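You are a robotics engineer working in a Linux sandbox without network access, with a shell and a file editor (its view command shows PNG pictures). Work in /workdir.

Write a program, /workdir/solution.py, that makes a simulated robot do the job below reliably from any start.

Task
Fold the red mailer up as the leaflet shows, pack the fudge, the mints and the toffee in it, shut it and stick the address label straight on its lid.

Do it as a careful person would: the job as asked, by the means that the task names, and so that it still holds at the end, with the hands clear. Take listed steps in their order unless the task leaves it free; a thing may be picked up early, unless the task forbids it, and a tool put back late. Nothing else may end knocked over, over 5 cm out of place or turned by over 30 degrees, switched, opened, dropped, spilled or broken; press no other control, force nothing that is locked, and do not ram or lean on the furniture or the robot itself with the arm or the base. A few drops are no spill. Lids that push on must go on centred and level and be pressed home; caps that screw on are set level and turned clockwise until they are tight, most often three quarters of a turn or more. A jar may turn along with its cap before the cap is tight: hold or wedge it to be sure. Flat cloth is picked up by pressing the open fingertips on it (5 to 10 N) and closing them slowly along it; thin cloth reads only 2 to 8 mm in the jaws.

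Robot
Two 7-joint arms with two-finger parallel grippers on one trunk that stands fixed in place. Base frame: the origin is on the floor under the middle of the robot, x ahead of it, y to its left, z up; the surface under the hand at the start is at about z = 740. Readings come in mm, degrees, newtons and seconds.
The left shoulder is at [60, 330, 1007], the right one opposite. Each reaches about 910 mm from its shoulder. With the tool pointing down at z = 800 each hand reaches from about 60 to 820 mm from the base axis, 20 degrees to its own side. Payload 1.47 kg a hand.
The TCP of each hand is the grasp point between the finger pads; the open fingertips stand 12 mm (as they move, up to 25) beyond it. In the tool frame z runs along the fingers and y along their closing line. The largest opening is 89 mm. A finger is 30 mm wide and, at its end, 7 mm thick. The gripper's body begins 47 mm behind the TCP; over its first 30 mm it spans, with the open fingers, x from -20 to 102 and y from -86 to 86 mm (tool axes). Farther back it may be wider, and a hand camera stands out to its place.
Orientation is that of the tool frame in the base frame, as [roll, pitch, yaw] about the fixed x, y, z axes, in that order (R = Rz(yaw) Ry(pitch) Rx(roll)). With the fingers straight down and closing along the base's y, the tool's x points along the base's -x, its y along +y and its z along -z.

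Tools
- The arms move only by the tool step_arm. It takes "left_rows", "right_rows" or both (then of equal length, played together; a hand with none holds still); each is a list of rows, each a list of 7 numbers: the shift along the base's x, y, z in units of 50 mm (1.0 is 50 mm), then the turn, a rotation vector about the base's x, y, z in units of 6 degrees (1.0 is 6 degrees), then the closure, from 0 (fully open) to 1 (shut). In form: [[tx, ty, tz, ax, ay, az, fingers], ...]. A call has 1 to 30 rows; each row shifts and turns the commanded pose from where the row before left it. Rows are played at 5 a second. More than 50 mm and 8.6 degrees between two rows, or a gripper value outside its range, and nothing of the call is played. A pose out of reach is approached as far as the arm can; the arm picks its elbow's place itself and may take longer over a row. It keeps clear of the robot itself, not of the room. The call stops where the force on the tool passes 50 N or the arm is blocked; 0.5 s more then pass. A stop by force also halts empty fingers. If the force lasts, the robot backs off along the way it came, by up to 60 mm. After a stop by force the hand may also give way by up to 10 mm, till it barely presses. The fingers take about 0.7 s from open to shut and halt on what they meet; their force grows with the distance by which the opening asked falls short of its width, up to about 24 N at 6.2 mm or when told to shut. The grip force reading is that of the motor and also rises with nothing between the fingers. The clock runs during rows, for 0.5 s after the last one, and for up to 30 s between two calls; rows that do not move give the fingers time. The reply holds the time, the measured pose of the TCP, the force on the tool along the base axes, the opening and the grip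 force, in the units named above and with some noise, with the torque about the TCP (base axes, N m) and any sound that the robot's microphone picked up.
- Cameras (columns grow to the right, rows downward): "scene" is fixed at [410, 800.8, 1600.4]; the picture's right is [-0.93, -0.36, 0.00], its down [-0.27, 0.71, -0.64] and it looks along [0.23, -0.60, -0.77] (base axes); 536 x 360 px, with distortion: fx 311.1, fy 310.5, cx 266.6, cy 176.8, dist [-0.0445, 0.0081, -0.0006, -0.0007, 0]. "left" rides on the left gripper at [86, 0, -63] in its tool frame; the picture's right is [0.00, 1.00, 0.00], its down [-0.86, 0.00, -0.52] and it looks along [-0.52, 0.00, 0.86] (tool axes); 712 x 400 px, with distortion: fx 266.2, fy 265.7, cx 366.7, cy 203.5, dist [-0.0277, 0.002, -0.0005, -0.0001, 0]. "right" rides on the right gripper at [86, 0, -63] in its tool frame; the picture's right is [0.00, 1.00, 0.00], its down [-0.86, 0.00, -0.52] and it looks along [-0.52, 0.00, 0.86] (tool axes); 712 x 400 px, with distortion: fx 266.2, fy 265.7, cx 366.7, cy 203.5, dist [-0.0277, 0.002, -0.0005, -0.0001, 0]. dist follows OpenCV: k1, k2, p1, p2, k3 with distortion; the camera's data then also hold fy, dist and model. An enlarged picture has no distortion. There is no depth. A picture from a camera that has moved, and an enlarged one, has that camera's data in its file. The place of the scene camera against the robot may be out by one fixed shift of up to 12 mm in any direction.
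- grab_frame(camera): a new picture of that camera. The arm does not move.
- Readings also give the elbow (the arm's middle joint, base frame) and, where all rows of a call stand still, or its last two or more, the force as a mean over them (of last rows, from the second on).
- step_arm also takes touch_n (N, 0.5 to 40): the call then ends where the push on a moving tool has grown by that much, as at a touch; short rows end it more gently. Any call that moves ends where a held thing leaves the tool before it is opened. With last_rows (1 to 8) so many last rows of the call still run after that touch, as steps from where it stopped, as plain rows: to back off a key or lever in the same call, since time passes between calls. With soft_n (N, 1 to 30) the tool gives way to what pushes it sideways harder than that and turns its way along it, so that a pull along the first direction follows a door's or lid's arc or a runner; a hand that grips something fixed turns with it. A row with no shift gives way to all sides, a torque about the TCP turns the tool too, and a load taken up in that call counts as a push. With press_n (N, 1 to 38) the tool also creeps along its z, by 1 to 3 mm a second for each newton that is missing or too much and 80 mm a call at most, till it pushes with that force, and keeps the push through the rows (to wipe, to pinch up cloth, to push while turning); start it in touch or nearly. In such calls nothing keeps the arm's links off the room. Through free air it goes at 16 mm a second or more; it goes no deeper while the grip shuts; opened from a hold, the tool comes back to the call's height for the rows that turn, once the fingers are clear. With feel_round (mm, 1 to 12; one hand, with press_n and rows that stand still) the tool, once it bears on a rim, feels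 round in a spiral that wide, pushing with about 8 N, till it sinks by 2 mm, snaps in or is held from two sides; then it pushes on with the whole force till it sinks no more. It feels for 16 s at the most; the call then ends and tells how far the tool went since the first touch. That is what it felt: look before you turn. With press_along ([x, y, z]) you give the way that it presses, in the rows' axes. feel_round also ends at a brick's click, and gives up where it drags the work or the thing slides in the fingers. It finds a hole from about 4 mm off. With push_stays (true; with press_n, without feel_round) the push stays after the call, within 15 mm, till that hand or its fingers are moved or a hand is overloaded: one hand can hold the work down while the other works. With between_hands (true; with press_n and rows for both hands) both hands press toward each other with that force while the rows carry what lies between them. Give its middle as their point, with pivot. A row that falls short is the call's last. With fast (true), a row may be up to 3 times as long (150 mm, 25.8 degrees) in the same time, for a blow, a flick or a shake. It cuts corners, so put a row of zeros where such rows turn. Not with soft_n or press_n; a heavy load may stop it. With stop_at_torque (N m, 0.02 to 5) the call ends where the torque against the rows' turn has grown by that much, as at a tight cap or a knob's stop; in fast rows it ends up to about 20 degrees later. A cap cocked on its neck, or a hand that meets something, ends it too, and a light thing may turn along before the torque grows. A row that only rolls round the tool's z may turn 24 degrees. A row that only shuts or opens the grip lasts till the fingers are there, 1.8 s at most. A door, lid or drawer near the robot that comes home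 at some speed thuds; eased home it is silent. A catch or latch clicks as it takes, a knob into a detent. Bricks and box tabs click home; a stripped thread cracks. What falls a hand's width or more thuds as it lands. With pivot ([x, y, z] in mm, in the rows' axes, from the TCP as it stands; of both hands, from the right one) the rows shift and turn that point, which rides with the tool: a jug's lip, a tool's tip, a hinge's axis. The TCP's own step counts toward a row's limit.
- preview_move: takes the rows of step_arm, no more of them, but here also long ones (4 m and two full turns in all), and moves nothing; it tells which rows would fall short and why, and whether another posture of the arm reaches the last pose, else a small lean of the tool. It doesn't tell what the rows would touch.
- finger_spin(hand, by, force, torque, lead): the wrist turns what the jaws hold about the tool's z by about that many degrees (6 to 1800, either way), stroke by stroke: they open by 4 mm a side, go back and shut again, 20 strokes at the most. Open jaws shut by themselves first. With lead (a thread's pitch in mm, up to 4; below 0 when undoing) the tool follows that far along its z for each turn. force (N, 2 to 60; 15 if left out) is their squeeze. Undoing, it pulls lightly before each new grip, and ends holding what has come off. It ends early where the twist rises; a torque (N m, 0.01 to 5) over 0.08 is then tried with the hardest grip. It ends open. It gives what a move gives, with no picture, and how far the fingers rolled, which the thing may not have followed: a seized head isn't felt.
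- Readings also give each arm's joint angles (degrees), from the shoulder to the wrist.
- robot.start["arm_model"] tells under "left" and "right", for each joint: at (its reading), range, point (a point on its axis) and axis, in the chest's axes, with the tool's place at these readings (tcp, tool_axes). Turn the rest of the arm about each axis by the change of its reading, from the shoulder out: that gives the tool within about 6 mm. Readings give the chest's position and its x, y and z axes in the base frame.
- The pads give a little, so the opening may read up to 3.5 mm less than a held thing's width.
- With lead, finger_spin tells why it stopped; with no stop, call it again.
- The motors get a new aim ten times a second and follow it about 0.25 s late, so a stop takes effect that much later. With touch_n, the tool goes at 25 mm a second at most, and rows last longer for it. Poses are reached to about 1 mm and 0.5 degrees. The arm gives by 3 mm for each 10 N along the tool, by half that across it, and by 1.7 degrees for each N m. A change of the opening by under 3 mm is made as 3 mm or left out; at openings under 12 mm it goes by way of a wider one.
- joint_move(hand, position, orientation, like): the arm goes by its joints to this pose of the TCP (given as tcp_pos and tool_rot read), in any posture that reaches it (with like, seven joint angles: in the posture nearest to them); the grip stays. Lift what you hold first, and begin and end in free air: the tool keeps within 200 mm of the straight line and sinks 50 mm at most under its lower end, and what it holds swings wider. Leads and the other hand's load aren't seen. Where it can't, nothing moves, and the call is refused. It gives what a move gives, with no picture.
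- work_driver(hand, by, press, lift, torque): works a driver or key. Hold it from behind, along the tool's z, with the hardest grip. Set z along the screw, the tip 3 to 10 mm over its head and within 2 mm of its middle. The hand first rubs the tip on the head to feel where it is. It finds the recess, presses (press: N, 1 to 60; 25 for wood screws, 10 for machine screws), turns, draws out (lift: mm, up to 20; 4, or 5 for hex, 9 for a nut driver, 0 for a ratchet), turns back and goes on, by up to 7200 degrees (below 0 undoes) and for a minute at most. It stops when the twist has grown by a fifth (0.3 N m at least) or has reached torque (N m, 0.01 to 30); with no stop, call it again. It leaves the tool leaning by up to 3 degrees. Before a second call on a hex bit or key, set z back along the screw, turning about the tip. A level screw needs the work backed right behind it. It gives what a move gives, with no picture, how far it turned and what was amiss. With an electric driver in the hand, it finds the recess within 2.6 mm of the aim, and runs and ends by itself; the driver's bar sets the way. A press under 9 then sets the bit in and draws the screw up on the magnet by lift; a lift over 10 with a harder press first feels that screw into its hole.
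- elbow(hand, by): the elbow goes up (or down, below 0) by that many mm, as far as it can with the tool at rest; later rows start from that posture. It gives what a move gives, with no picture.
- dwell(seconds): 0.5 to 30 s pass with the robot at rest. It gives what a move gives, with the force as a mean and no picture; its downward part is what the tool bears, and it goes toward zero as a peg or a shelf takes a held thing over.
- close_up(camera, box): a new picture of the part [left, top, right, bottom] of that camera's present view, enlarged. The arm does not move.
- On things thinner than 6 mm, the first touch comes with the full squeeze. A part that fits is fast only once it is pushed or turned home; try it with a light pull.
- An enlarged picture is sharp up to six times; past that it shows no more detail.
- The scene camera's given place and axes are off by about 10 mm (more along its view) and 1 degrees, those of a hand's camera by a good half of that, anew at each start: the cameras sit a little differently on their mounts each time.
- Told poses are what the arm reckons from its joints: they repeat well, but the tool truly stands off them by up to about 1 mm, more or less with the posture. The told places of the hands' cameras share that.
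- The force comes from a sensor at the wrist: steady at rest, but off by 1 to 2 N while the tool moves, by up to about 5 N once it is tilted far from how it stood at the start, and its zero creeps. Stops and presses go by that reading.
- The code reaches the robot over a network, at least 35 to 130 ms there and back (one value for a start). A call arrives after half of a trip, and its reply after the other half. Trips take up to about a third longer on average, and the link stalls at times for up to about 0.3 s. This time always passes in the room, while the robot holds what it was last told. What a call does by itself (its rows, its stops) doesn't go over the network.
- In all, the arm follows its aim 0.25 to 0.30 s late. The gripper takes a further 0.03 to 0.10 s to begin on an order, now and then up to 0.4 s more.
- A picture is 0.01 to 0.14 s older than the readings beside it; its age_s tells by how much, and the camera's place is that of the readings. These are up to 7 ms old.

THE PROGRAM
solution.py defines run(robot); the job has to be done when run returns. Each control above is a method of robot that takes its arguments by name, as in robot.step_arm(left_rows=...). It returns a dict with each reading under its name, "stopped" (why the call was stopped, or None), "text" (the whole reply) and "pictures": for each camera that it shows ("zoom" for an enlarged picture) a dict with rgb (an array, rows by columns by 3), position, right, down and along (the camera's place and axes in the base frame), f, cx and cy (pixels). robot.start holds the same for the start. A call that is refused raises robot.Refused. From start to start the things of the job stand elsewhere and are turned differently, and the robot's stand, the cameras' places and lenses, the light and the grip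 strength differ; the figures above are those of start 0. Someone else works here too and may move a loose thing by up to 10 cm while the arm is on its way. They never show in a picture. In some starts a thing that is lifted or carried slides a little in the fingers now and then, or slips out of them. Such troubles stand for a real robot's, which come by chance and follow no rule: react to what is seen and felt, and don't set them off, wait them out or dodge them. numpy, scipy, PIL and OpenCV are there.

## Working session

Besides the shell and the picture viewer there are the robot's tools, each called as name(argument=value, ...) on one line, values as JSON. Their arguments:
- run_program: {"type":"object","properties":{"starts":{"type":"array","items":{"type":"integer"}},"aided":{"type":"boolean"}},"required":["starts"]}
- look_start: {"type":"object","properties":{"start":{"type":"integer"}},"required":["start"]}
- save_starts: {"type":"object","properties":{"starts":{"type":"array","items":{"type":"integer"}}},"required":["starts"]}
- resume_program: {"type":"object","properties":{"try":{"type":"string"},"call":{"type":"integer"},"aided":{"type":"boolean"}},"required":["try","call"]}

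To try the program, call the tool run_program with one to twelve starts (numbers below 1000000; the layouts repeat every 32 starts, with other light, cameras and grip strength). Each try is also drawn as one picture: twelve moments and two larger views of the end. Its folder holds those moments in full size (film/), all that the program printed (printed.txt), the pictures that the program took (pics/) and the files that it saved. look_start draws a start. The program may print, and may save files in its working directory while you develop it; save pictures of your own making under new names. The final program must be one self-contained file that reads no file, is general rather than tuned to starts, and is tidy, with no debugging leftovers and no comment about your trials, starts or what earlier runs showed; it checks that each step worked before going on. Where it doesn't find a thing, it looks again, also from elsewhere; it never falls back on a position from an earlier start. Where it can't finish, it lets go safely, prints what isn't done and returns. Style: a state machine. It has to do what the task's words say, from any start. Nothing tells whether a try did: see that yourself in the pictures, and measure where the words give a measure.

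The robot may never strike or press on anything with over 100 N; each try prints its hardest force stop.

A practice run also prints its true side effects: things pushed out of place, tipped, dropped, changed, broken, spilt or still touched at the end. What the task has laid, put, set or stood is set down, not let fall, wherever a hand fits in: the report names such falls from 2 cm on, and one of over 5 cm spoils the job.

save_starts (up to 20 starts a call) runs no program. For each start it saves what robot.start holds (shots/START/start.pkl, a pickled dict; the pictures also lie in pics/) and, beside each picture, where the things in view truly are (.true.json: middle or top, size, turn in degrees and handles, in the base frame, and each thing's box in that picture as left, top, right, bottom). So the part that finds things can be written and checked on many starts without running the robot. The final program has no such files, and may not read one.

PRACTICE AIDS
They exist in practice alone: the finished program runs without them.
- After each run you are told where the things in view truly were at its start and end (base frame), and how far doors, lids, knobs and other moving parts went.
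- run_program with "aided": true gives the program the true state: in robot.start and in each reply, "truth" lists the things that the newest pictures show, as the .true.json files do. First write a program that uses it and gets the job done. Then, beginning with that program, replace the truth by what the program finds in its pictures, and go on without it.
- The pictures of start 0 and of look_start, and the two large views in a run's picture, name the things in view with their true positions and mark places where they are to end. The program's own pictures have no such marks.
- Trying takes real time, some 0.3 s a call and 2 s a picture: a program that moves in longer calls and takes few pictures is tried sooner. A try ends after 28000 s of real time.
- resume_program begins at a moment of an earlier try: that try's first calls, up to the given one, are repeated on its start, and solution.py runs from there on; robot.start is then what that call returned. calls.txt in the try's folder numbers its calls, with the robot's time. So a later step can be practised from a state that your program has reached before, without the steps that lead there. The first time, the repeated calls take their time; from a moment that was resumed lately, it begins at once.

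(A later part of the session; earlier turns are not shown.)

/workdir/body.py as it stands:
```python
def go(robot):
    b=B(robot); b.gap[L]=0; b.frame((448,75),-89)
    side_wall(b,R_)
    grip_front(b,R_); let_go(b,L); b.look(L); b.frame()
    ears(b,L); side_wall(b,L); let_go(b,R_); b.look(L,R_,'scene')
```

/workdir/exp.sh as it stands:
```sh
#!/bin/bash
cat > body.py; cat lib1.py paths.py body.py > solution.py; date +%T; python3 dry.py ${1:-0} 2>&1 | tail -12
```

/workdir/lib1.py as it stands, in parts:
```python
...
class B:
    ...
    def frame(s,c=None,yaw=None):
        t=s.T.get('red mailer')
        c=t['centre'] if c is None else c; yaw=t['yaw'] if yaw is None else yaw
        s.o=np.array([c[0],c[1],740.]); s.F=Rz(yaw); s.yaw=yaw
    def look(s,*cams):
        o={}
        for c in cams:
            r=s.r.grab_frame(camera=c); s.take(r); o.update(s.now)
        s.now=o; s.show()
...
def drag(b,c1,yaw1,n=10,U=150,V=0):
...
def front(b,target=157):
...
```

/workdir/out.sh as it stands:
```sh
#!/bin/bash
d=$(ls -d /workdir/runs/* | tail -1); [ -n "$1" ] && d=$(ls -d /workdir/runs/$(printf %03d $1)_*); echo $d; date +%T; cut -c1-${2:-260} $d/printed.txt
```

```bash
cd /workdir; ./out.sh 25 | sed 's/red mailer://; s/_wall//g; s/  TRUTH/   /' | grep -E 'over|hold|^ *[a-z]' | cut -c1-190 | tail -32; sed -n '/^def go/,$p' runs/025_start0/solution.py; sed -n '/^def go/,$p' runs/024_start0/solution.py
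```

```text
    back=45 [449.0, 75.0, 742.0],-89.0,0
  73.6 hold       l [-46.5  12.7   3.2] F[-4.6 -6.5 20.4] g0.0
    back=44 front=13 [455.0, 75.0, 741.0],-88.0,0
    back=44 front=31 [455.0, 75.0, 741.0],-88.0,0
    back=44 front=58 [455.0, 75.0, 741.0],-87.0,0
    back=44 front=123 [456.0, 74.0, 741.0],-87.0,0
   over 140 138.6 [-0.3 -3.5  1.1]    back=44 front=133 [456.0, 74.0, 741.0],-87.0,0
   over 152 147.9 [ 1.3 -6.5  7.2]    back=44 front=141 Lfront_ear=-12 Rfront_ear=-12 [456.0, 74.0, 741.0],-87.0,0
   over 164 155.3 [ 4.  -8.2 15.7]    back=44 front=148 Lfront_ear=-32 Rfront_ear=-32 [456.0, 74.0, 741.0],-87.0,0
   over 166 158.5 [ 2.3 -5.3 12. ]    back=44 front=152 Lfront_ear=-49 Rfront_ear=-49 [456.0, 74.0, 741.0],-87.0,0
    back=44 front=84 Lfront_ear=-22 Rfront_ear=-22 [456.0, 74.0, 741.0],-87.0,0
 105.3 hold       l [-192.2   -1.6    3.5] F[-2.5 -5.4 18.7] g0.0
   over 135 132.7 [1.  1.7 2.9]    back=134 Lback_ear=-1 Lfront_ear=-22 lid=1 [454.0, 75.0, 741.0],-87.0,0
   over 147 138.6 [1.9 4.9 7.9]    back=140 Lback_ear=-6 Lfront_ear=-22 lid=1 Rback_ear=-5 [454.0, 75.0, 741.0],-87.0,0
   over 159 143.7 [ 3.1  5.2 16.3]    back=144 Lback_ear=-15 Lfront_ear=-22 lid=1 Rback_ear=-15 [454.0, 75.0, 741.0],-87.0,0
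   over 171 147.7 [ 3.8  3.6 24.9]    back=148 Lback_ear=-25 Lfront_ear=-22 lid=1 Rback_ear=-25 [454.0, 75.0, 741.0],-87.0,0
   over 183 151.5 [ 5.5  2.4 35.1]    back=152 front=84 Lback_ear=-36 Lfront_ear=-22 lid=1 Rback_ear=-36 [454.0, 75.0, 741.0],-87.0,0
def go(robot):
    b=B(robot); RA=ori(90,0,45); b.frame((450,75),-89)
    b.move(left=b.by(L,(0,0,70)),right=b.pose((240,190,130),RA,0))
    b.move(left=b.pose((-45,-10,100),ori(-90,180,20),0),right=b.pose((200,-60,140),ori(0),0)); b.look('left')
    front(b)
    RS=ori(-90,180,25)
    b.move(left=[b.by(L,(-10,0,80)),b.pose((-190,0,90),RS,0)],right=b.pose((240,100,150),RA,0)); b.look('left'); b.frame()
    b.move(left=b.pose((-190,0,10),RS,0),right=b.pose((150,200,125),RA,0))
    b.hold(L,22)
    W=[(200,114),(156,142),(108,157),(68,160),(34,155),(8,148),(-17,138)]
    b.move(right=[b.pose((70,v,z),RA,0) for v,z in W],step=15,tag=f'w')
    R2=ori(90)
    b.move(right=b.pose((40,47,46),R2,0),step=8,tag='slide')
    overfold(b,R_,1,40,R2,157)
    b.move(right=[wallpose(b,1,t,54,40,R2) for t in (150,135,120,105)]+[b.pose((60,110,60),R2,0),b.pose((240,110,110),R2,0)],step=12,wait=2); b.look('left','right')
    b.move(left=[b.by(L,(0,0,60)),b.pose((-100,-60,240),ori(-90),0)]); b.look('left','scene')
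def go(robot):
    b=B(robot); b.frame()
    ve=372-b.o[0]
    RB=ori(0); RA=ori(90,0,45)
    b.move(left=b.pose((-30,-63,60),RB,88.7),right=b.pose((150,215,170),RA,0))
    b.move(left=b.pose((-30,-63,7),RB,88.7)); b.move(left=b.pose((-30,-63,0),RB,88.7),step=3,wait=1)
    flat=(b.p[L],b.R[L],88.7)
    b.move(left=[turned(b,flat,(0,ve,0),(1,0,0),a) for a in (6,12,18,25)],turn=3,wait=2,tag='tilt'); b.look('left')
    b.move(right=[b.pose((120,222,108),RA,0),b.pose((70,222,62),RA,0)],step=15,tag='under'); b.look('left')
    b.move(left=[turned(b,flat,(0,ve,0),(1,0,0),a) for a in (18,12,6,0,-3)],turn=3,wait=2,tag='flat'); b.look('left')
    b.hold(L,20)
    W=[(196,114),(156,142),(108,157),(68,160),(34,155)]
    for v,z in W:
        b.move(right=b.pose((70,v,z),RA,0),step=10,wait=2,tag=f'w{v}'); b.look('left')
    b.move(right=[b.pose((70,v,z),RA,0) for v,z in W[::-1]],step=15,wait=2); b.look('left'); b.frame()
    RS=ori(-90,180,25)
    b.move(left=[b.by(L,(0,0,60)),b.pose((-190,0,70),RS,0),b.pose((-190,0,10),RS,0)])
    b.hold(L,22); b.look('left')
    b.move(right=[b.pose((70,v,z),RA,0) for v,z in W[1:]+[(8,148),(-17,138)]],step=10,wait=2,tag=f'w'); b.look('right')
    R2=ori(90)
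    def wall(th,r,u=40): return b.pose((u,59+r*cosd(th)+14+1.4,1.4+r*sind(th)+1),R2,0)
    for t in (.2,.4,.6,.8,1):
        b.move(right=b.pose((70-30*t,-17+64*t,138-92*t),ori(90,0,45*(1-t)),0),step=5,wait=2,touch_n=12,tag='slide'); b.look('right')
    for th in (130,140,148,154,160):
        b.move(right=wall(th,52),step=4,wait=2,tag=f'o{th}'); b.look('right')
    b.look('scene')
    b.move(right=[wall(t,56) for t in (150,135,120,105)]+[b.pose((60,100,70),R2,0),b.pose((240,100,110),R2,0)],step=12,wait=2); b.look('left','right')
```

```bash
cd /workdir; ./exp.sh 16 <<'E'
def go(robot):
    b=B(robot); b.look('scene'); b.frame()
    edge={419:247,552:450,527:355,420:288}[round(b.o[0])]
    c=np.array([edge+80,b.o[1]*.6])
    drag(b,c,-90); b.look('right','scene'); b.frame()
    if abs(b.o[0]-c[0])>6 or abs(b.yaw+90)>4: drag(b,c+(c-b.o[:2])*.3,-90); b.look('scene'); b.frame()
    front(b,166); b.look('left','scene')
E
```

```text
19:03:00
dry ok: calls 40 clock 53
```

run_program(starts=[16,29,21,22], aided=true)

```text
start 16: the program ran to its end; ended at 23 s after 21 calls; force stops 0; side effects: none; picture: runs/034_start16/film.png
truly, at the start (base frame, mm): red mailer middle [419.0, -148.0, 741.0], turned -72.0 degrees; fudge middle [394.0, 202.0, 749.0], turned -99.0 degrees; red mailer inside top [423.0, -147.0, 743.0], turned -72.0 degrees; mints middle [502.0, 236.0, 749.0], turned 74.0 degrees; toffee middle [326.0, -427.0, 749.0], turned 114.0 degrees; address label middle [422.0, -437.0, 810.0], turned -85.0 degrees; red mailer left back ear middle [463.0, -2.0, 741.0], turned to 0.0 degrees (shut 90.0, open 0.0); red mailer left inner wall middle [359.0, 39.0, 741.0], turned to 0.0 degrees (shut 90.0, open 0.0); red mailer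 left wall top middle [369.0, 9.0, 741.0], turned to 0.0 degrees (shut 90.0, open 0.0); red mailer left lid wing middle [552.0, 13.0, 741.0], turned to 0.0 degrees (shut 90.0, open 0.0); red mailer left outer wall middle [379.0, -22.0, 741.0], turned to -0.0 degrees (shut 90.0, open 0.0); label stand middle [431.0, -436.0, 775.0], turned -85.0 degrees; red mailer right wall top middle [469.0, -306.0, 741.0], turned to 0.0 degrees (shut 90.0, open 0.0); red mailer right front ear middle [375.0, -295.0, 741.0], turned to -0.0 degrees (shut 90.0, open 0.0); red mailer right inner wall middle [479.0, -336.0, 741.0], turned to 0.0 degrees (shut 90.0, open 0.0); red mailer right outer wall middle [459.0, -275.0, 741.0], turned to -0.0 degrees (shut 90.0, open 0.0)
truly, at the end (base frame, mm): red mailer middle [329.0, -94.0, 742.0], turned -89.0 degrees; fudge middle [394.0, 202.0, 749.0], turned -99.0 degrees; red mailer inside top [333.0, -94.0, 743.0], turned -89.0 degrees; mints middle [502.0, 236.0, 749.0], turned 74.0 degrees; toffee middle [326.0, -427.0, 749.0], turned 114.0 degrees; address label middle [422.0, -437.0, 810.0], turned -85.0 degrees; red mailer left wall top middle [327.0, 71.0, 742.0], turned to 0.0 degrees (shut 90.0, open 0.0); red mailer left outer wall middle [328.0, 38.0, 742.0], turned to 0.0 degrees (shut 90.0, open 0.0); red mailer right outer wall middle [330.0, -227.0, 742.0], turned to 0.0 degrees (shut 90.0, open 0.0); red mailer right wall top middle [331.0, -259.0, 742.0], turned to -0.2 degrees (shut 90.0, open 0.0); red mailer left inner wall middle [327.0, 102.0, 742.0], turned to -0.0 degrees (shut 90.0, open 0.0); red mailer right front ear middle [244.0, -221.0, 742.0], turned to 0.0 degrees (shut 90.0, open 0.0); red mailer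 right inner wall middle [331.0, -291.0, 742.0], turned to 0.2 degrees (shut 90.0, open 0.0); red mailer left front ear middle [241.0, 31.0, 742.0], turned to 0.0 degrees (shut 90.0, open 0.0); red mailer left back ear middle [414.0, 33.0, 742.0], turned to 0.0 degrees (shut 90.0, open 0.0); red mailer right back ear middle [417.0, -219.0, 742.0], turned to 0.0 degrees (shut 90.0, open 0.0)
truly, parts that move: red mailer left back ear turns from 90 (shut) to 0 (open) degrees: 0 at the start, 0 to 0 on the way, 0 at the end; red mailer left inner wall turns from 90 (shut) to 0 (open) degrees: 0 at the start, -0.1 to 0 on the way, -0 at the end; red mailer left wall top turns from 90 (shut) to 0 (open) degrees: 0 at the start, -0.1 to 0.1 on the way, 0 at the end; red mailer left lid wing turns from 90 (shut) to 0 (open) degrees: 0 at the start, 0 to 0 on the way, 0 at the end; red mailer left outer wall turns from 90 (shut) to 0 (open) degrees: -0 at the start, -0 to -0 on the way, 0 at the end; red mailer right wall top turns from 90 (shut) to 0 (open) degrees: 0 at the start, -0.3 to 0.5 on the way, -0.2 at the end; red mailer right front ear turns from 90 (shut) to 0 (open) degrees: -0 at the start, -0 to -0 on the way, 0 at the end; red mailer right inner wall turns from 90 (shut) to 0 (open) degrees: 0 at the start, 0 to 0.3 on the way, 0.2 at the end
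  TRUTH  red mailer:[419.0, -148.0, 741.0],-72.0,0
   4.8 press      l [-149.8    0.2    3.2] F[-2.6 -1.4  8.4] g76.8 | r [151.2  -0.9   3.5] F[ 0.1 -3.8  8.8] g75.5
  NOTE lost
  10.1 drag       l [-145.5    5.3    3.4] F[ 2.7  2.8 10.6] g76.5 | r [149.8   2.7   3.3] F[1.1 3.6 9.1] g75.5
  NOTE lost
  TRUTH  red mailer:[347.0, -117.0, 742.0],-87.0,0
  TRUTH  red mailer:[347.0, -117.0, 742.0],-87.0,0
  16.2 press      l [-149.6   -0.3    3.2] F[-1.7 -2.2  8.8] g76.5 | r [149.5  -0.3   3.3] F[ 0.3 -3.4  9.1] g75.5
  NOTE lost
  19.7 drag       l [-146.1    3.1    3.1] F[ 2.   1.3 10. ] g76.5 | r [149.9   3.4   3.1] F[ 3.6  2.6 10. ] g76.2
  NOTE lost
  TRUTH  red mailer:[329.0, -94.0, 742.0],-89.0,0
  TRUTH  red mailer:[329.0, -94.0, 742.0],-89.0,0
  NOTE ["right hand out of reach, approached as far as the arm can: row 4 (row 4: the arm would meet the robot's body; short by 2.0 mm and 4.0 degrees)"]
  23.4 SHORT      l [-150.4   -3.2   86.6] F[-0.1  0.   0.2] g66.0 | r [129.3 -23.8  87.5] F[-0.  -0.1  0. ] g65.3

start 29: the program ran to its end; ended at 59 s after 43 calls; force stops 0; side effects: care box is still touched; picture: runs/034_start29/film.png
truly, at the start (base frame, mm): red mailer middle [552.0, 17.0, 741.0], turned -114.0 degrees; fudge middle [554.0, 448.0, 749.0], turned 11.0 degrees; red mailer inside top [556.0, 15.0, 743.0], turned -114.0 degrees; mints middle [546.0, 286.0, 749.0], turned 6.0 degrees; toffee middle [577.0, -352.0, 749.0], turned -12.0 degrees; address label middle [803.0, -319.0, 810.0], turned -129.0 degrees; red mailer right back ear middle [580.0, -133.0, 741.0], turned to 0.0 degrees (shut 90.0, open 0.0); red mailer left front ear middle [524.0, 167.0, 741.0], turned to -0.0 degrees (shut 90.0, open 0.0); red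 mailer right lid wing middle [667.0, -158.0, 741.0], turned to 0.0 degrees (shut 90.0, open 0.0); red mailer right wall top middle [485.0, -134.0, 741.0], turned to 0.0 degrees (shut 90.0, open 0.0); red mailer right inner wall middle [473.0, -163.0, 741.0], turned to 0.0 degrees (shut 90.0, open 0.0); red mailer right outer wall middle [499.0, -104.0, 741.0], turned to -0.0 degrees (shut 90.0, open 0.0); red mailer left wall top middle [619.0, 168.0, 741.0], turned to 0.0 degrees (shut 90.0, open 0.0); red mailer left outer wall middle [605.0, 138.0, 741.0], turned to -0.0 degrees (shut 90.0, open 0.0); red mailer left inner wall middle [631.0, 197.0, 741.0], turned to 0.0 degrees (shut 90.0, open 0.0); red mailer front wall middle [472.0, 52.0, 741.0], turned to 0.0 degrees (shut 90.0, open 0.0)
truly, at the end (base frame, mm): red mailer middle [539.0, 9.0, 741.0], turned -90.0 degrees; red mailer inside top [543.0, 9.0, 743.0], turned -90.0 degrees; mints middle [546.0, 286.0, 749.0], turned 6.0 degrees; toffee middle [577.0, -352.0, 749.0], turned -12.0 degrees; address label middle [803.0, -319.0, 810.0], turned -129.0 degrees; red mailer left outer wall middle [538.0, 141.0, 742.0], turned to 0.0 degrees (shut 90.0, open 0.0); red mailer back wall middle [627.0, 9.0, 741.0], turned to 0.0 degrees (shut 90.0, open 0.0); red mailer front wall middle [479.0, 9.0, 770.0], turned to 88.0 degrees (shut 90.0, open 0.0); red mailer left back ear middle [625.0, 135.0, 742.0], turned to 0.0 degrees (shut 90.0, open 0.0); red mailer left wall top middle [538.0, 174.0, 742.0], turned to -0.1 degrees (shut 90.0, open 0.0); red mailer left front ear middle [463.0, 129.0, 769.0], turned to -37.2 degrees (shut 90.0, open 0.0); red mailer right front ear middle [463.0, -112.0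, 769.0], turned to -37.2 degrees (shut 90.0, open 0.0); red mailer left inner wall middle [538.0, 205.0, 742.0], turned to 0.1 degrees (shut 90.0, open 0.0); red mailer lid middle [713.0, 9.0, 742.0], turned to -0.0 degrees (shut 90.0, open 0.0); red mailer left lid wing middle [714.0, 122.0, 742.0], turned to 0.0 degrees (shut 90.0, open 0.0); red mailer right outer wall middle [539.0, -124.0, 742.0], turned to 0.0 degrees (shut 90.0, open 0.0)
truly, parts that move: red mailer right back ear turns from 90 (shut) to 0 (open) degrees: 0 at the start, 0 to 0 on the way, 0 at the end; red mailer left front ear turns from 90 (shut) to 0 (open) degrees: -0 at the start, -77.2 to -0 on the way, -37.2 at the end; red mailer right lid wing turns from 90 (shut) to 0 (open) degrees: 0 at the start, 0 to 0 on the way, 0 at the end; red mailer right wall top turns from 90 (shut) to 0 (open) degrees: 0 at the start, -0.1 to 0 on the way, -0 at the end; red mailer right inner wall turns from 90 (shut) to 0 (open) degrees: 0 at the start, 0 to 0.1 on the way, 0 at the end; red mailer right outer wall turns from 90 (shut) to 0 (open) degrees: -0 at the start, -0 to 0.1 on the way, 0 at the end; red mailer left wall top turns from 90 (shut) to 0 (open) degrees: 0 at the start, -0.1 to 0 on the way, -0.1 at the end; red mailer left outer wall turns from 90 (shut) to 0 (open) degrees: -0 at the start, -0 to -0 on the way, 0 at the end
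  TRUTH  red mailer:[552.0, 17.0, 741.0],-114.0,0
   5.7 press      l [-149.5    0.8    3.5] F[-0.4 -3.4  8.3] g76.3 | r [149.7  -0.7   3.3] F[ 2.  -2.6  8.7] g76.0
  NOTE lost
  10.2 drag       l [-147.8    5.6    1.5] F[-0.5  5.1 10.3] g77.0 | r [148.2  -1.7   2.2] F[-0.7 -4.1 10. ] g77.8
  NOTE lost
  TRUTH  red mailer:[536.0, 14.0, 742.0],-95.0,0
  TRUTH  red mailer:[536.0, 14.0, 742.0],-95.0,0
  17.6 press      l [-149.1   -0.2    3.4] F[-0.7 -2.9  8.5] g76.3 | r [149.5   0.4   3.2] F[ 1.3 -3.3  8.2] g76.7
  19.4 drag       l [-149.4    3.8    3.6] F[-1.   4.3  9.1] g76.3 | r [147.8   1.3   3.2] F[-0.8 -3.7 10.1] g76.7
  NOTE lost
  TRUTH  red mailer:[532.0, 12.0, 742.0],-91.0,0
  TRUTH  red mailer:[532.0, 12.0, 742.0],-91.0,0
  34.4 hold       l [-44.7  20.7   3.7] F[-5.2 -4.7 18. ] g0.0
  36.6 scoop      r [  46.1 -118.8  -19.3] F[ 1.6 -5.  -0.4] g0.0
  38.6 s          r [  47.2 -115.4   -8. ] F[ 1.8 -4.9 -3.5] g0.0
  TRUTH front_wall=12 red mailer:[537.0, 9.0, 741.0],-91.0,0
  40.8 s          r [  46.6 -109.6    9.5] F[ 1.4 -3.2 -3.5] g0.0
  TRUTH front_wall=30 red mailer:[537.0, 9.0, 741.0],-90.0,0
  43.5 s          r [ 45.8 -91.1  30.7] F[ 2.  -4.4 -0.9] g0.0
  TRUTH front_wall=58 red mailer:[537.0, 9.0, 741.0],-90.0,0
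  47.2 p          r [ 44.3 -36.1  38. ] F[ 0.1 -4.   0.4] g0.0
  TRUTH front_wall=125 red mailer:[538.0, 9.0, 741.0],-90.0,0
   over 140 140.7 [ 0.8 -4.9  0.8]  TRUTH front_wall=135 Lfront_ear=-1 Rfront_ear=-1 red mailer:[538.0, 9.0, 741.0],-90.0,0
   over 152 149.9 [  3.1 -10.2   8.1]  TRUTH front_wall=143 Lfront_ear=-17 Rfront_ear=-17 red mailer:[538.0, 9.0, 741.0],-90.0,0
   over 164 157.1 [  4.3 -12.2  15.7]  TRUTH front_wall=151 Lfront_ear=-42 Rfront_ear=-42 red mailer:[538.0, 9.0, 741.0],-90.0,0
   over 176 165.6 [  5.9 -10.7  20.3]  TRUTH front_wall=161 Lfront_ear=-77 Rfront_ear=-77 red mailer:[538.0, 9.0, 741.0],-90.0,0
  TRUTH front_wall=88 Lfront_ear=-37 Rfront_ear=-37 red mailer:[539.0, 9.0, 741.0],-90.0,0
  TRUTH front_wall=88 Lfront_ear=-37 Rfront_ear=-37 red mailer:[539.0, 9.0, 741.0],-90.0,0

start 21: the program ran to its end; ended at 59 s after 42 calls; force stops 0; side effects: care box is still touched; picture: runs/034_start21/film.png
truly, at the start (base frame, mm): red mailer middle [527.0, 19.0, 741.0], turned -88.0 degrees; fudge middle [460.0, 326.0, 749.0], turned 175.0 degrees; red mailer inside top [531.0, 19.0, 743.0], turned -88.0 degrees; mints middle [617.0, 325.0, 749.0], turned 162.0 degrees; toffee middle [424.0, -323.0, 749.0], turned -165.0 degrees; address label middle [570.0, -351.0, 810.0], turned -73.0 degrees; red mailer left front ear middle [437.0, 143.0, 741.0], turned to -0.0 degrees (shut 90.0, open 0.0); red mailer left wall top middle [522.0, 184.0, 741.0], turned to 0.0 degrees (shut 90.0, open 0.0); red mailer left inner wall middle [522.0, 216.0, 741.0], turned to 0.0 degrees (shut 90.0, open 0.0); red mailer left outer wall middle [523.0, 151.0, 741.0], turned to -0.0 degrees (shut 90.0, open 0.0); red mailer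 front wall middle [439.0, 17.0, 741.0], turned to 0.0 degrees (shut 90.0, open 0.0); red mailer left back ear middle [610.0, 147.0, 741.0], turned to 0.0 degrees (shut 90.0, open 0.0); red mailer right front ear middle [444.0, -109.0, 741.0], turned to -0.0 degrees (shut 90.0, open 0.0); red mailer right outer wall middle [530.0, -114.0, 741.0], turned to -0.0 degrees (shut 90.0, open 0.0); red mailer right wall top middle [531.0, -146.0, 741.0], turned to 0.0 degrees (shut 90.0, open 0.0); red mailer back wall middle [615.0, 21.0, 741.0], turned to -0.0 degrees (shut 90.0, open 0.0)
truly, at the end (base frame, mm): red mailer middle [444.0, 10.0, 741.0], turned -88.0 degrees; red mailer inside top [448.0, 10.0, 743.0], turned -88.0 degrees; mints middle [617.0, 325.0, 749.0], turned 162.0 degrees; toffee middle [424.0, -323.0, 749.0], turned -165.0 degrees; address label middle [570.0, -351.0, 810.0], turned -73.0 degrees; red mailer left outer wall middle [438.0, 142.0, 741.0], turned to 0.0 degrees (shut 90.0, open 0.0); red mailer front wall middle [384.0, 7.0, 770.0], turned to 87.8 degrees (shut 90.0, open 0.0); red mailer back wall middle [532.0, 13.0, 742.0], turned to 0.0 degrees (shut 90.0, open 0.0); red mailer left back ear middle [525.0, 139.0, 742.0], turned to 0.0 degrees (shut 90.0, open 0.0); red mailer left front ear middle [363.0, 127.0, 769.0], turned to -37.0 degrees (shut 90.0, open 0.0); red mailer left wall top middle [437.0, 174.0, 742.0], turned to -0.1 degrees (shut 90.0, open 0.0); red mailer right front ear middle [373.0, -114.0, 769.0], turned to -37.0 degrees (shut 90.0, open 0.0); red mailer left inner wall middle [436.0, 206.0, 742.0], turned to 0.1 degrees (shut 90.0, open 0.0); red mailer lid middle [618.0, 16.0, 742.0], turned to -0.0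 degrees (shut 90.0, open 0.0); red mailer left lid wing middle [615.0, 130.0, 742.0], turned to 0.0 degrees (shut 90.0, open 0.0); red mailer right outer wall middle [449.0, -123.0, 742.0], turned to 0.0 degrees (shut 90.0, open 0.0)
truly, parts that move: red mailer left front ear turns from 90 (shut) to 0 (open) degrees: -0 at the start, -77 to -0 on the way, -37 at the end; red mailer left wall top turns from 90 (shut) to 0 (open) degrees: 0 at the start, -0.1 to 0 on the way, -0.1 at the end; red mailer left inner wall turns from 90 (shut) to 0 (open) degrees: 0 at the start, 0 to 0.1 on the way, 0.1 at the end; red mailer left outer wall turns from 90 (shut) to 0 (open) degrees: -0 at the start, -0 to -0 on the way, 0 at the end; red mailer front wall turns from 90 (shut) to 0 (open) degrees: 0 at the start, 0 to 160.9 on the way, 87.8 at the end; red mailer left back ear turns from 90 (shut) to 0 (open) degrees: 0 at the start, 0 to 0 on the way, 0 at the end; red mailer right front ear turns from 90 (shut) to 0 (open) degrees: -0 at the start, -77 to -0 on the way, -37 at the end; red mailer right outer wall turns from 90 (shut) to 0 (open) degrees: -0 at the start, -0 to -0 on the way, 0 at the end
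  TRUTH  red mailer:[527.0, 19.0, 741.0],-88.0,0
   6.5 press      l [-149.7   -0.     3.4] F[-0.7 -3.1  8.2] g75.9 | r [151.    2.    3.8] F[ 1.  -2.7  8. ] g76.6
  NOTE lost
  11.5 drag       l [-149.5    4.9    2.4] F[-1.2  2.3 10.3] g75.9 | r [149.2   7.4   2.1] F[0.2 3.9 8.8] g75.9
  NOTE lost
  TRUTH  red mailer:[452.0, 14.0, 742.0],-90.0,0
  TRUTH  red mailer:[452.0, 14.0, 742.0],-90.0,0
  18.2 press      l [-149.6   -0.1    3.2] F[-1.  -3.5  8.7] g75.2 | r [149.5   0.3   3.2] F[ 1.  -2.9  8.5] g75.6
  20.1 drag       l [-149.3    5.5    3.1] F[-0.9  4.1  9.9] g75.6 | r [148.8   5.2   2.9] F[0.4 4.5 9.7] g75.6
  TRUTH  red mailer:[437.0, 12.0, 741.0],-90.0,0
  TRUTH  red mailer:[437.0, 12.0, 741.0],-90.0,0
  33.2 hold       l [-46.1  15.7   3.5] F[-3.9 -7.  19.8] g0.0
  35.3 scoop      r [  47.7 -120.8  -20.1] F[-0.2  0.1 -0.2] g0.0
  37.4 s          r [  49.2 -117.8   -8.3] F[ 0.9 -2.5 -3.5] g0.0
  TRUTH front_wall=11 red mailer:[440.0, 11.0, 741.0],-89.0,0
  39.7 s          r [  49.6 -113.3    8.1] F[ 2.1 -3.4 -4.1] g0.0
  TRUTH front_wall=24 red mailer:[442.0, 10.0, 741.0],-88.0,0
  42.6 s          r [ 48.6 -95.3  29.8] F[ 2.  -5.1 -0.4] g0.0
  TRUTH front_wall=52 red mailer:[443.0, 10.0, 741.0],-88.0,0
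  46.5 p          r [ 46.7 -38.5  38. ] F[-0.2 -2.1  2.9] g0.0
  TRUTH front_wall=121 red mailer:[444.0, 10.0, 741.0],-88.0,0
   over 140 138.5 [-1.4 -2.3  2.4]  TRUTH front_wall=131 red mailer:[444.0, 10.0, 741.0],-88.0,0
   over 152 148.8 [ 0.3 -5.   9. ]  TRUTH front_wall=141 Lfront_ear=-12 Rfront_ear=-12 red mailer:[444.0, 10.0, 741.0],-88.0,0
   over 164 156.3 [ 3.2 -7.1 19.3]  TRUTH front_wall=149 Lfront_ear=-34 Rfront_ear=-34 red mailer:[444.0, 10.0, 741.0],-88.0,0
   over 176 166.5 [ 3.9 -4.6 22.9]  TRUTH front_wall=161 Lfront_ear=-77 Rfront_ear=-77 red mailer:[444.0, 10.0, 741.0],-88.0,0
  TRUTH front_wall=88 Lfront_ear=-37 Rfront_ear=-37 red mailer:[444.0, 10.0, 741.0],-88.0,0
  TRUTH front_wall=88 Lfront_ear=-37 Rfront_ear=-37 red mailer:[444.0, 10.0, 741.0],-88.0,0

start 22: the program ran to its end; ended at 35 s after 23 calls; force stops 0; side effects: care box is still touched; picture: runs/034_start22/film.png
truly, at the start (base frame, mm): red mailer middle [420.0, -77.0, 741.0], turned -100.0 degrees; fudge middle [493.0, 241.0, 749.0], turned -95.0 degrees; red mailer inside top [424.0, -78.0, 743.0], turned -100.0 degrees; mints middle [580.0, 128.0, 749.0], turned 26.0 degrees; toffee middle [427.0, -437.0, 749.0], turned 97.0 degrees; address label middle [512.0, -435.0, 810.0], turned -88.0 degrees; red mailer right inner wall middle [386.0, -271.0, 741.0], turned to 0.0 degrees (shut 90.0, open 0.0); red mailer right wall top middle [392.0, -240.0, 741.0], turned to 0.0 degrees (shut 90.0, open 0.0); red mailer right outer wall middle [397.0, -208.0, 741.0], turned to -0.0 degrees (shut 90.0, open 0.0); red mailer left front ear middle [357.0, 62.0, 741.0], turned to -0.0 degrees (shut 90.0, open 0.0); red mailer left outer wall middle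 [443.0, 53.0, 741.0], turned to -0.0 degrees (shut 90.0, open 0.0); red mailer right back ear middle [484.0, -217.0, 741.0], turned to 0.0 degrees (shut 90.0, open 0.0); red mailer left wall top middle [449.0, 85.0, 741.0], turned to 0.0 degrees (shut 90.0, open 0.0); label stand middle [521.0, -435.0, 775.0], turned -88.0 degrees; red mailer left inner wall middle [455.0, 116.0, 741.0], turned to 0.0 degrees (shut 90.0, open 0.0); red mailer right front ear middle [313.0, -186.0, 741.0], turned to -0.0 degrees (shut 90.0, open 0.0)
truly, at the end (base frame, mm): red mailer middle [375.0, -53.0, 741.0], turned -91.0 degrees; fudge middle [493.0, 241.0, 749.0], turned -95.0 degrees; red mailer inside top [379.0, -53.0, 743.0], turned -91.0 degrees; mints middle [580.0, 128.0, 749.0], turned 26.0 degrees; address label middle [512.0, -435.0, 810.0], turned -88.0 degrees; red mailer left outer wall middle [377.0, 80.0, 741.0], turned to 0.0 degrees (shut 90.0, open 0.0); red mailer back wall middle [463.0, -54.0, 742.0], turned to 0.1 degrees (shut 90.0, open 0.0); red mailer left back ear middle [464.0, 72.0, 742.0], turned to 0.0 degrees (shut 90.0, open 0.0); red mailer front wall middle [288.0, -51.0, 742.0], turned to 0.1 degrees (shut 90.0, open 0.0); red mailer right front ear middle [287.0, -177.0, 742.0], turned to 0.0 degrees (shut 90.0, open 0.0); red mailer left wall top middle [378.0, 112.0, 742.0], turned to 0.0 degrees (shut 90.0, open 0.0); red mailer left front ear middle [291.0, 75.0, 742.0], turned to 0.1 degrees (shut 90.0, open 0.0); red mailer left inner wall middle [378.0, 144.0, 742.0], turned to 0.0 degrees (shut 90.0, open 0.0); red mailer lid middle [550.0, -55.0, 742.0], turned to -0.1 degrees (shut 90.0, open 0.0); red mailer left lid wing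 middle [553.0, 58.0, 742.0], turned to 0.0 degrees (shut 90.0, open 0.0); red mailer right outer wall middle [373.0, -185.0, 742.0], turned to 0.3 degrees (shut 90.0, open 0.0)
truly, parts that move: red mailer right inner wall turns from 90 (shut) to 0 (open) degrees: 0 at the start, 0 to 0.2 on the way, 0.1 at the end; red mailer right wall top turns from 90 (shut) to 0 (open) degrees: 0 at the start, -0.2 to 0 on the way, -0.1 at the end; red mailer right outer wall turns from 90 (shut) to 0 (open) degrees: -0 at the start, -0 to 0.3 on the way, 0.3 at the end; red mailer left front ear turns from 90 (shut) to 0 (open) degrees: -0 at the start, -0 to 0.1 on the way, 0.1 at the end; red mailer left outer wall turns from 90 (shut) to 0 (open) degrees: -0 at the start, -0 to -0 on the way, 0 at the end; red mailer right back ear turns from 90 (shut) to 0 (open) degrees: 0 at the start, 0 to 0 on the way, 0 at the end; red mailer left wall top turns from 90 (shut) to 0 (open) degrees: 0 at the start, -0.1 to 0 on the way, 0 at the end; red mailer left inner wall turns from 90 (shut) to 0 (open) degrees: 0 at the start, 0 to 0.1 on the way, 0 at the end
  TRUTH  red mailer:[420.0, -77.0, 741.0],-100.0,0
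   6.5 press      l [-150.2    0.7    3.5] F[-0.9 -3.   8.5] g76.3 | r [149.5   0.6   3.1] F[ 0.6 -3.   8.7] g76.3
  10.0 drag       l [-147.7    5.2    2.2] F[0.8 3.6 9.1] g77.3 | r [150.6   3.3   3.2] F[2.7 1.7 9.8] g77.3
  NOTE lost
  TRUTH  red mailer:[381.0, -55.0, 742.0],-93.0,0
  TRUTH  red mailer:[381.0, -55.0, 742.0],-93.0,0
  16.4 press      l [-149.6   -0.1    3.4] F[-1.7 -3.   8.4] g76.6 | r [149.4   0.3   3.5] F[ 0.6 -3.2  9.1] g75.6
  NOTE lost
  19.4 drag       l [-147.3    5.1    3.3] F[ 0.9  3.9 10. ] g76.3 | r [149.8   3.8   3.6] F[ 2.7  1.2 10.9] g74.5
  NOTE lost
  TRUTH  red mailer:[373.0, -51.0, 742.0],-91.0,0
  TRUTH  red mailer:[373.0, -51.0, 742.0],-91.0,0
  33.4 hold       l [-42.8  20.4   3.8] F[-2.6 -4.7 18.6] g0.0
  NOTE ["right hand out of reach, approached as far as the arm can: row 3 (row 3: the arm would meet the robot's body; short by 19.0 mm and 0.0 degrees)"]
  35.0 SHORT      l [-42.8  20.5   3.8] F[-3.2 -6.  25.7] g0.0 | r [  65.3 -136.7   51.8] F[ 0.3 -0.2  0.1] g0.0
```

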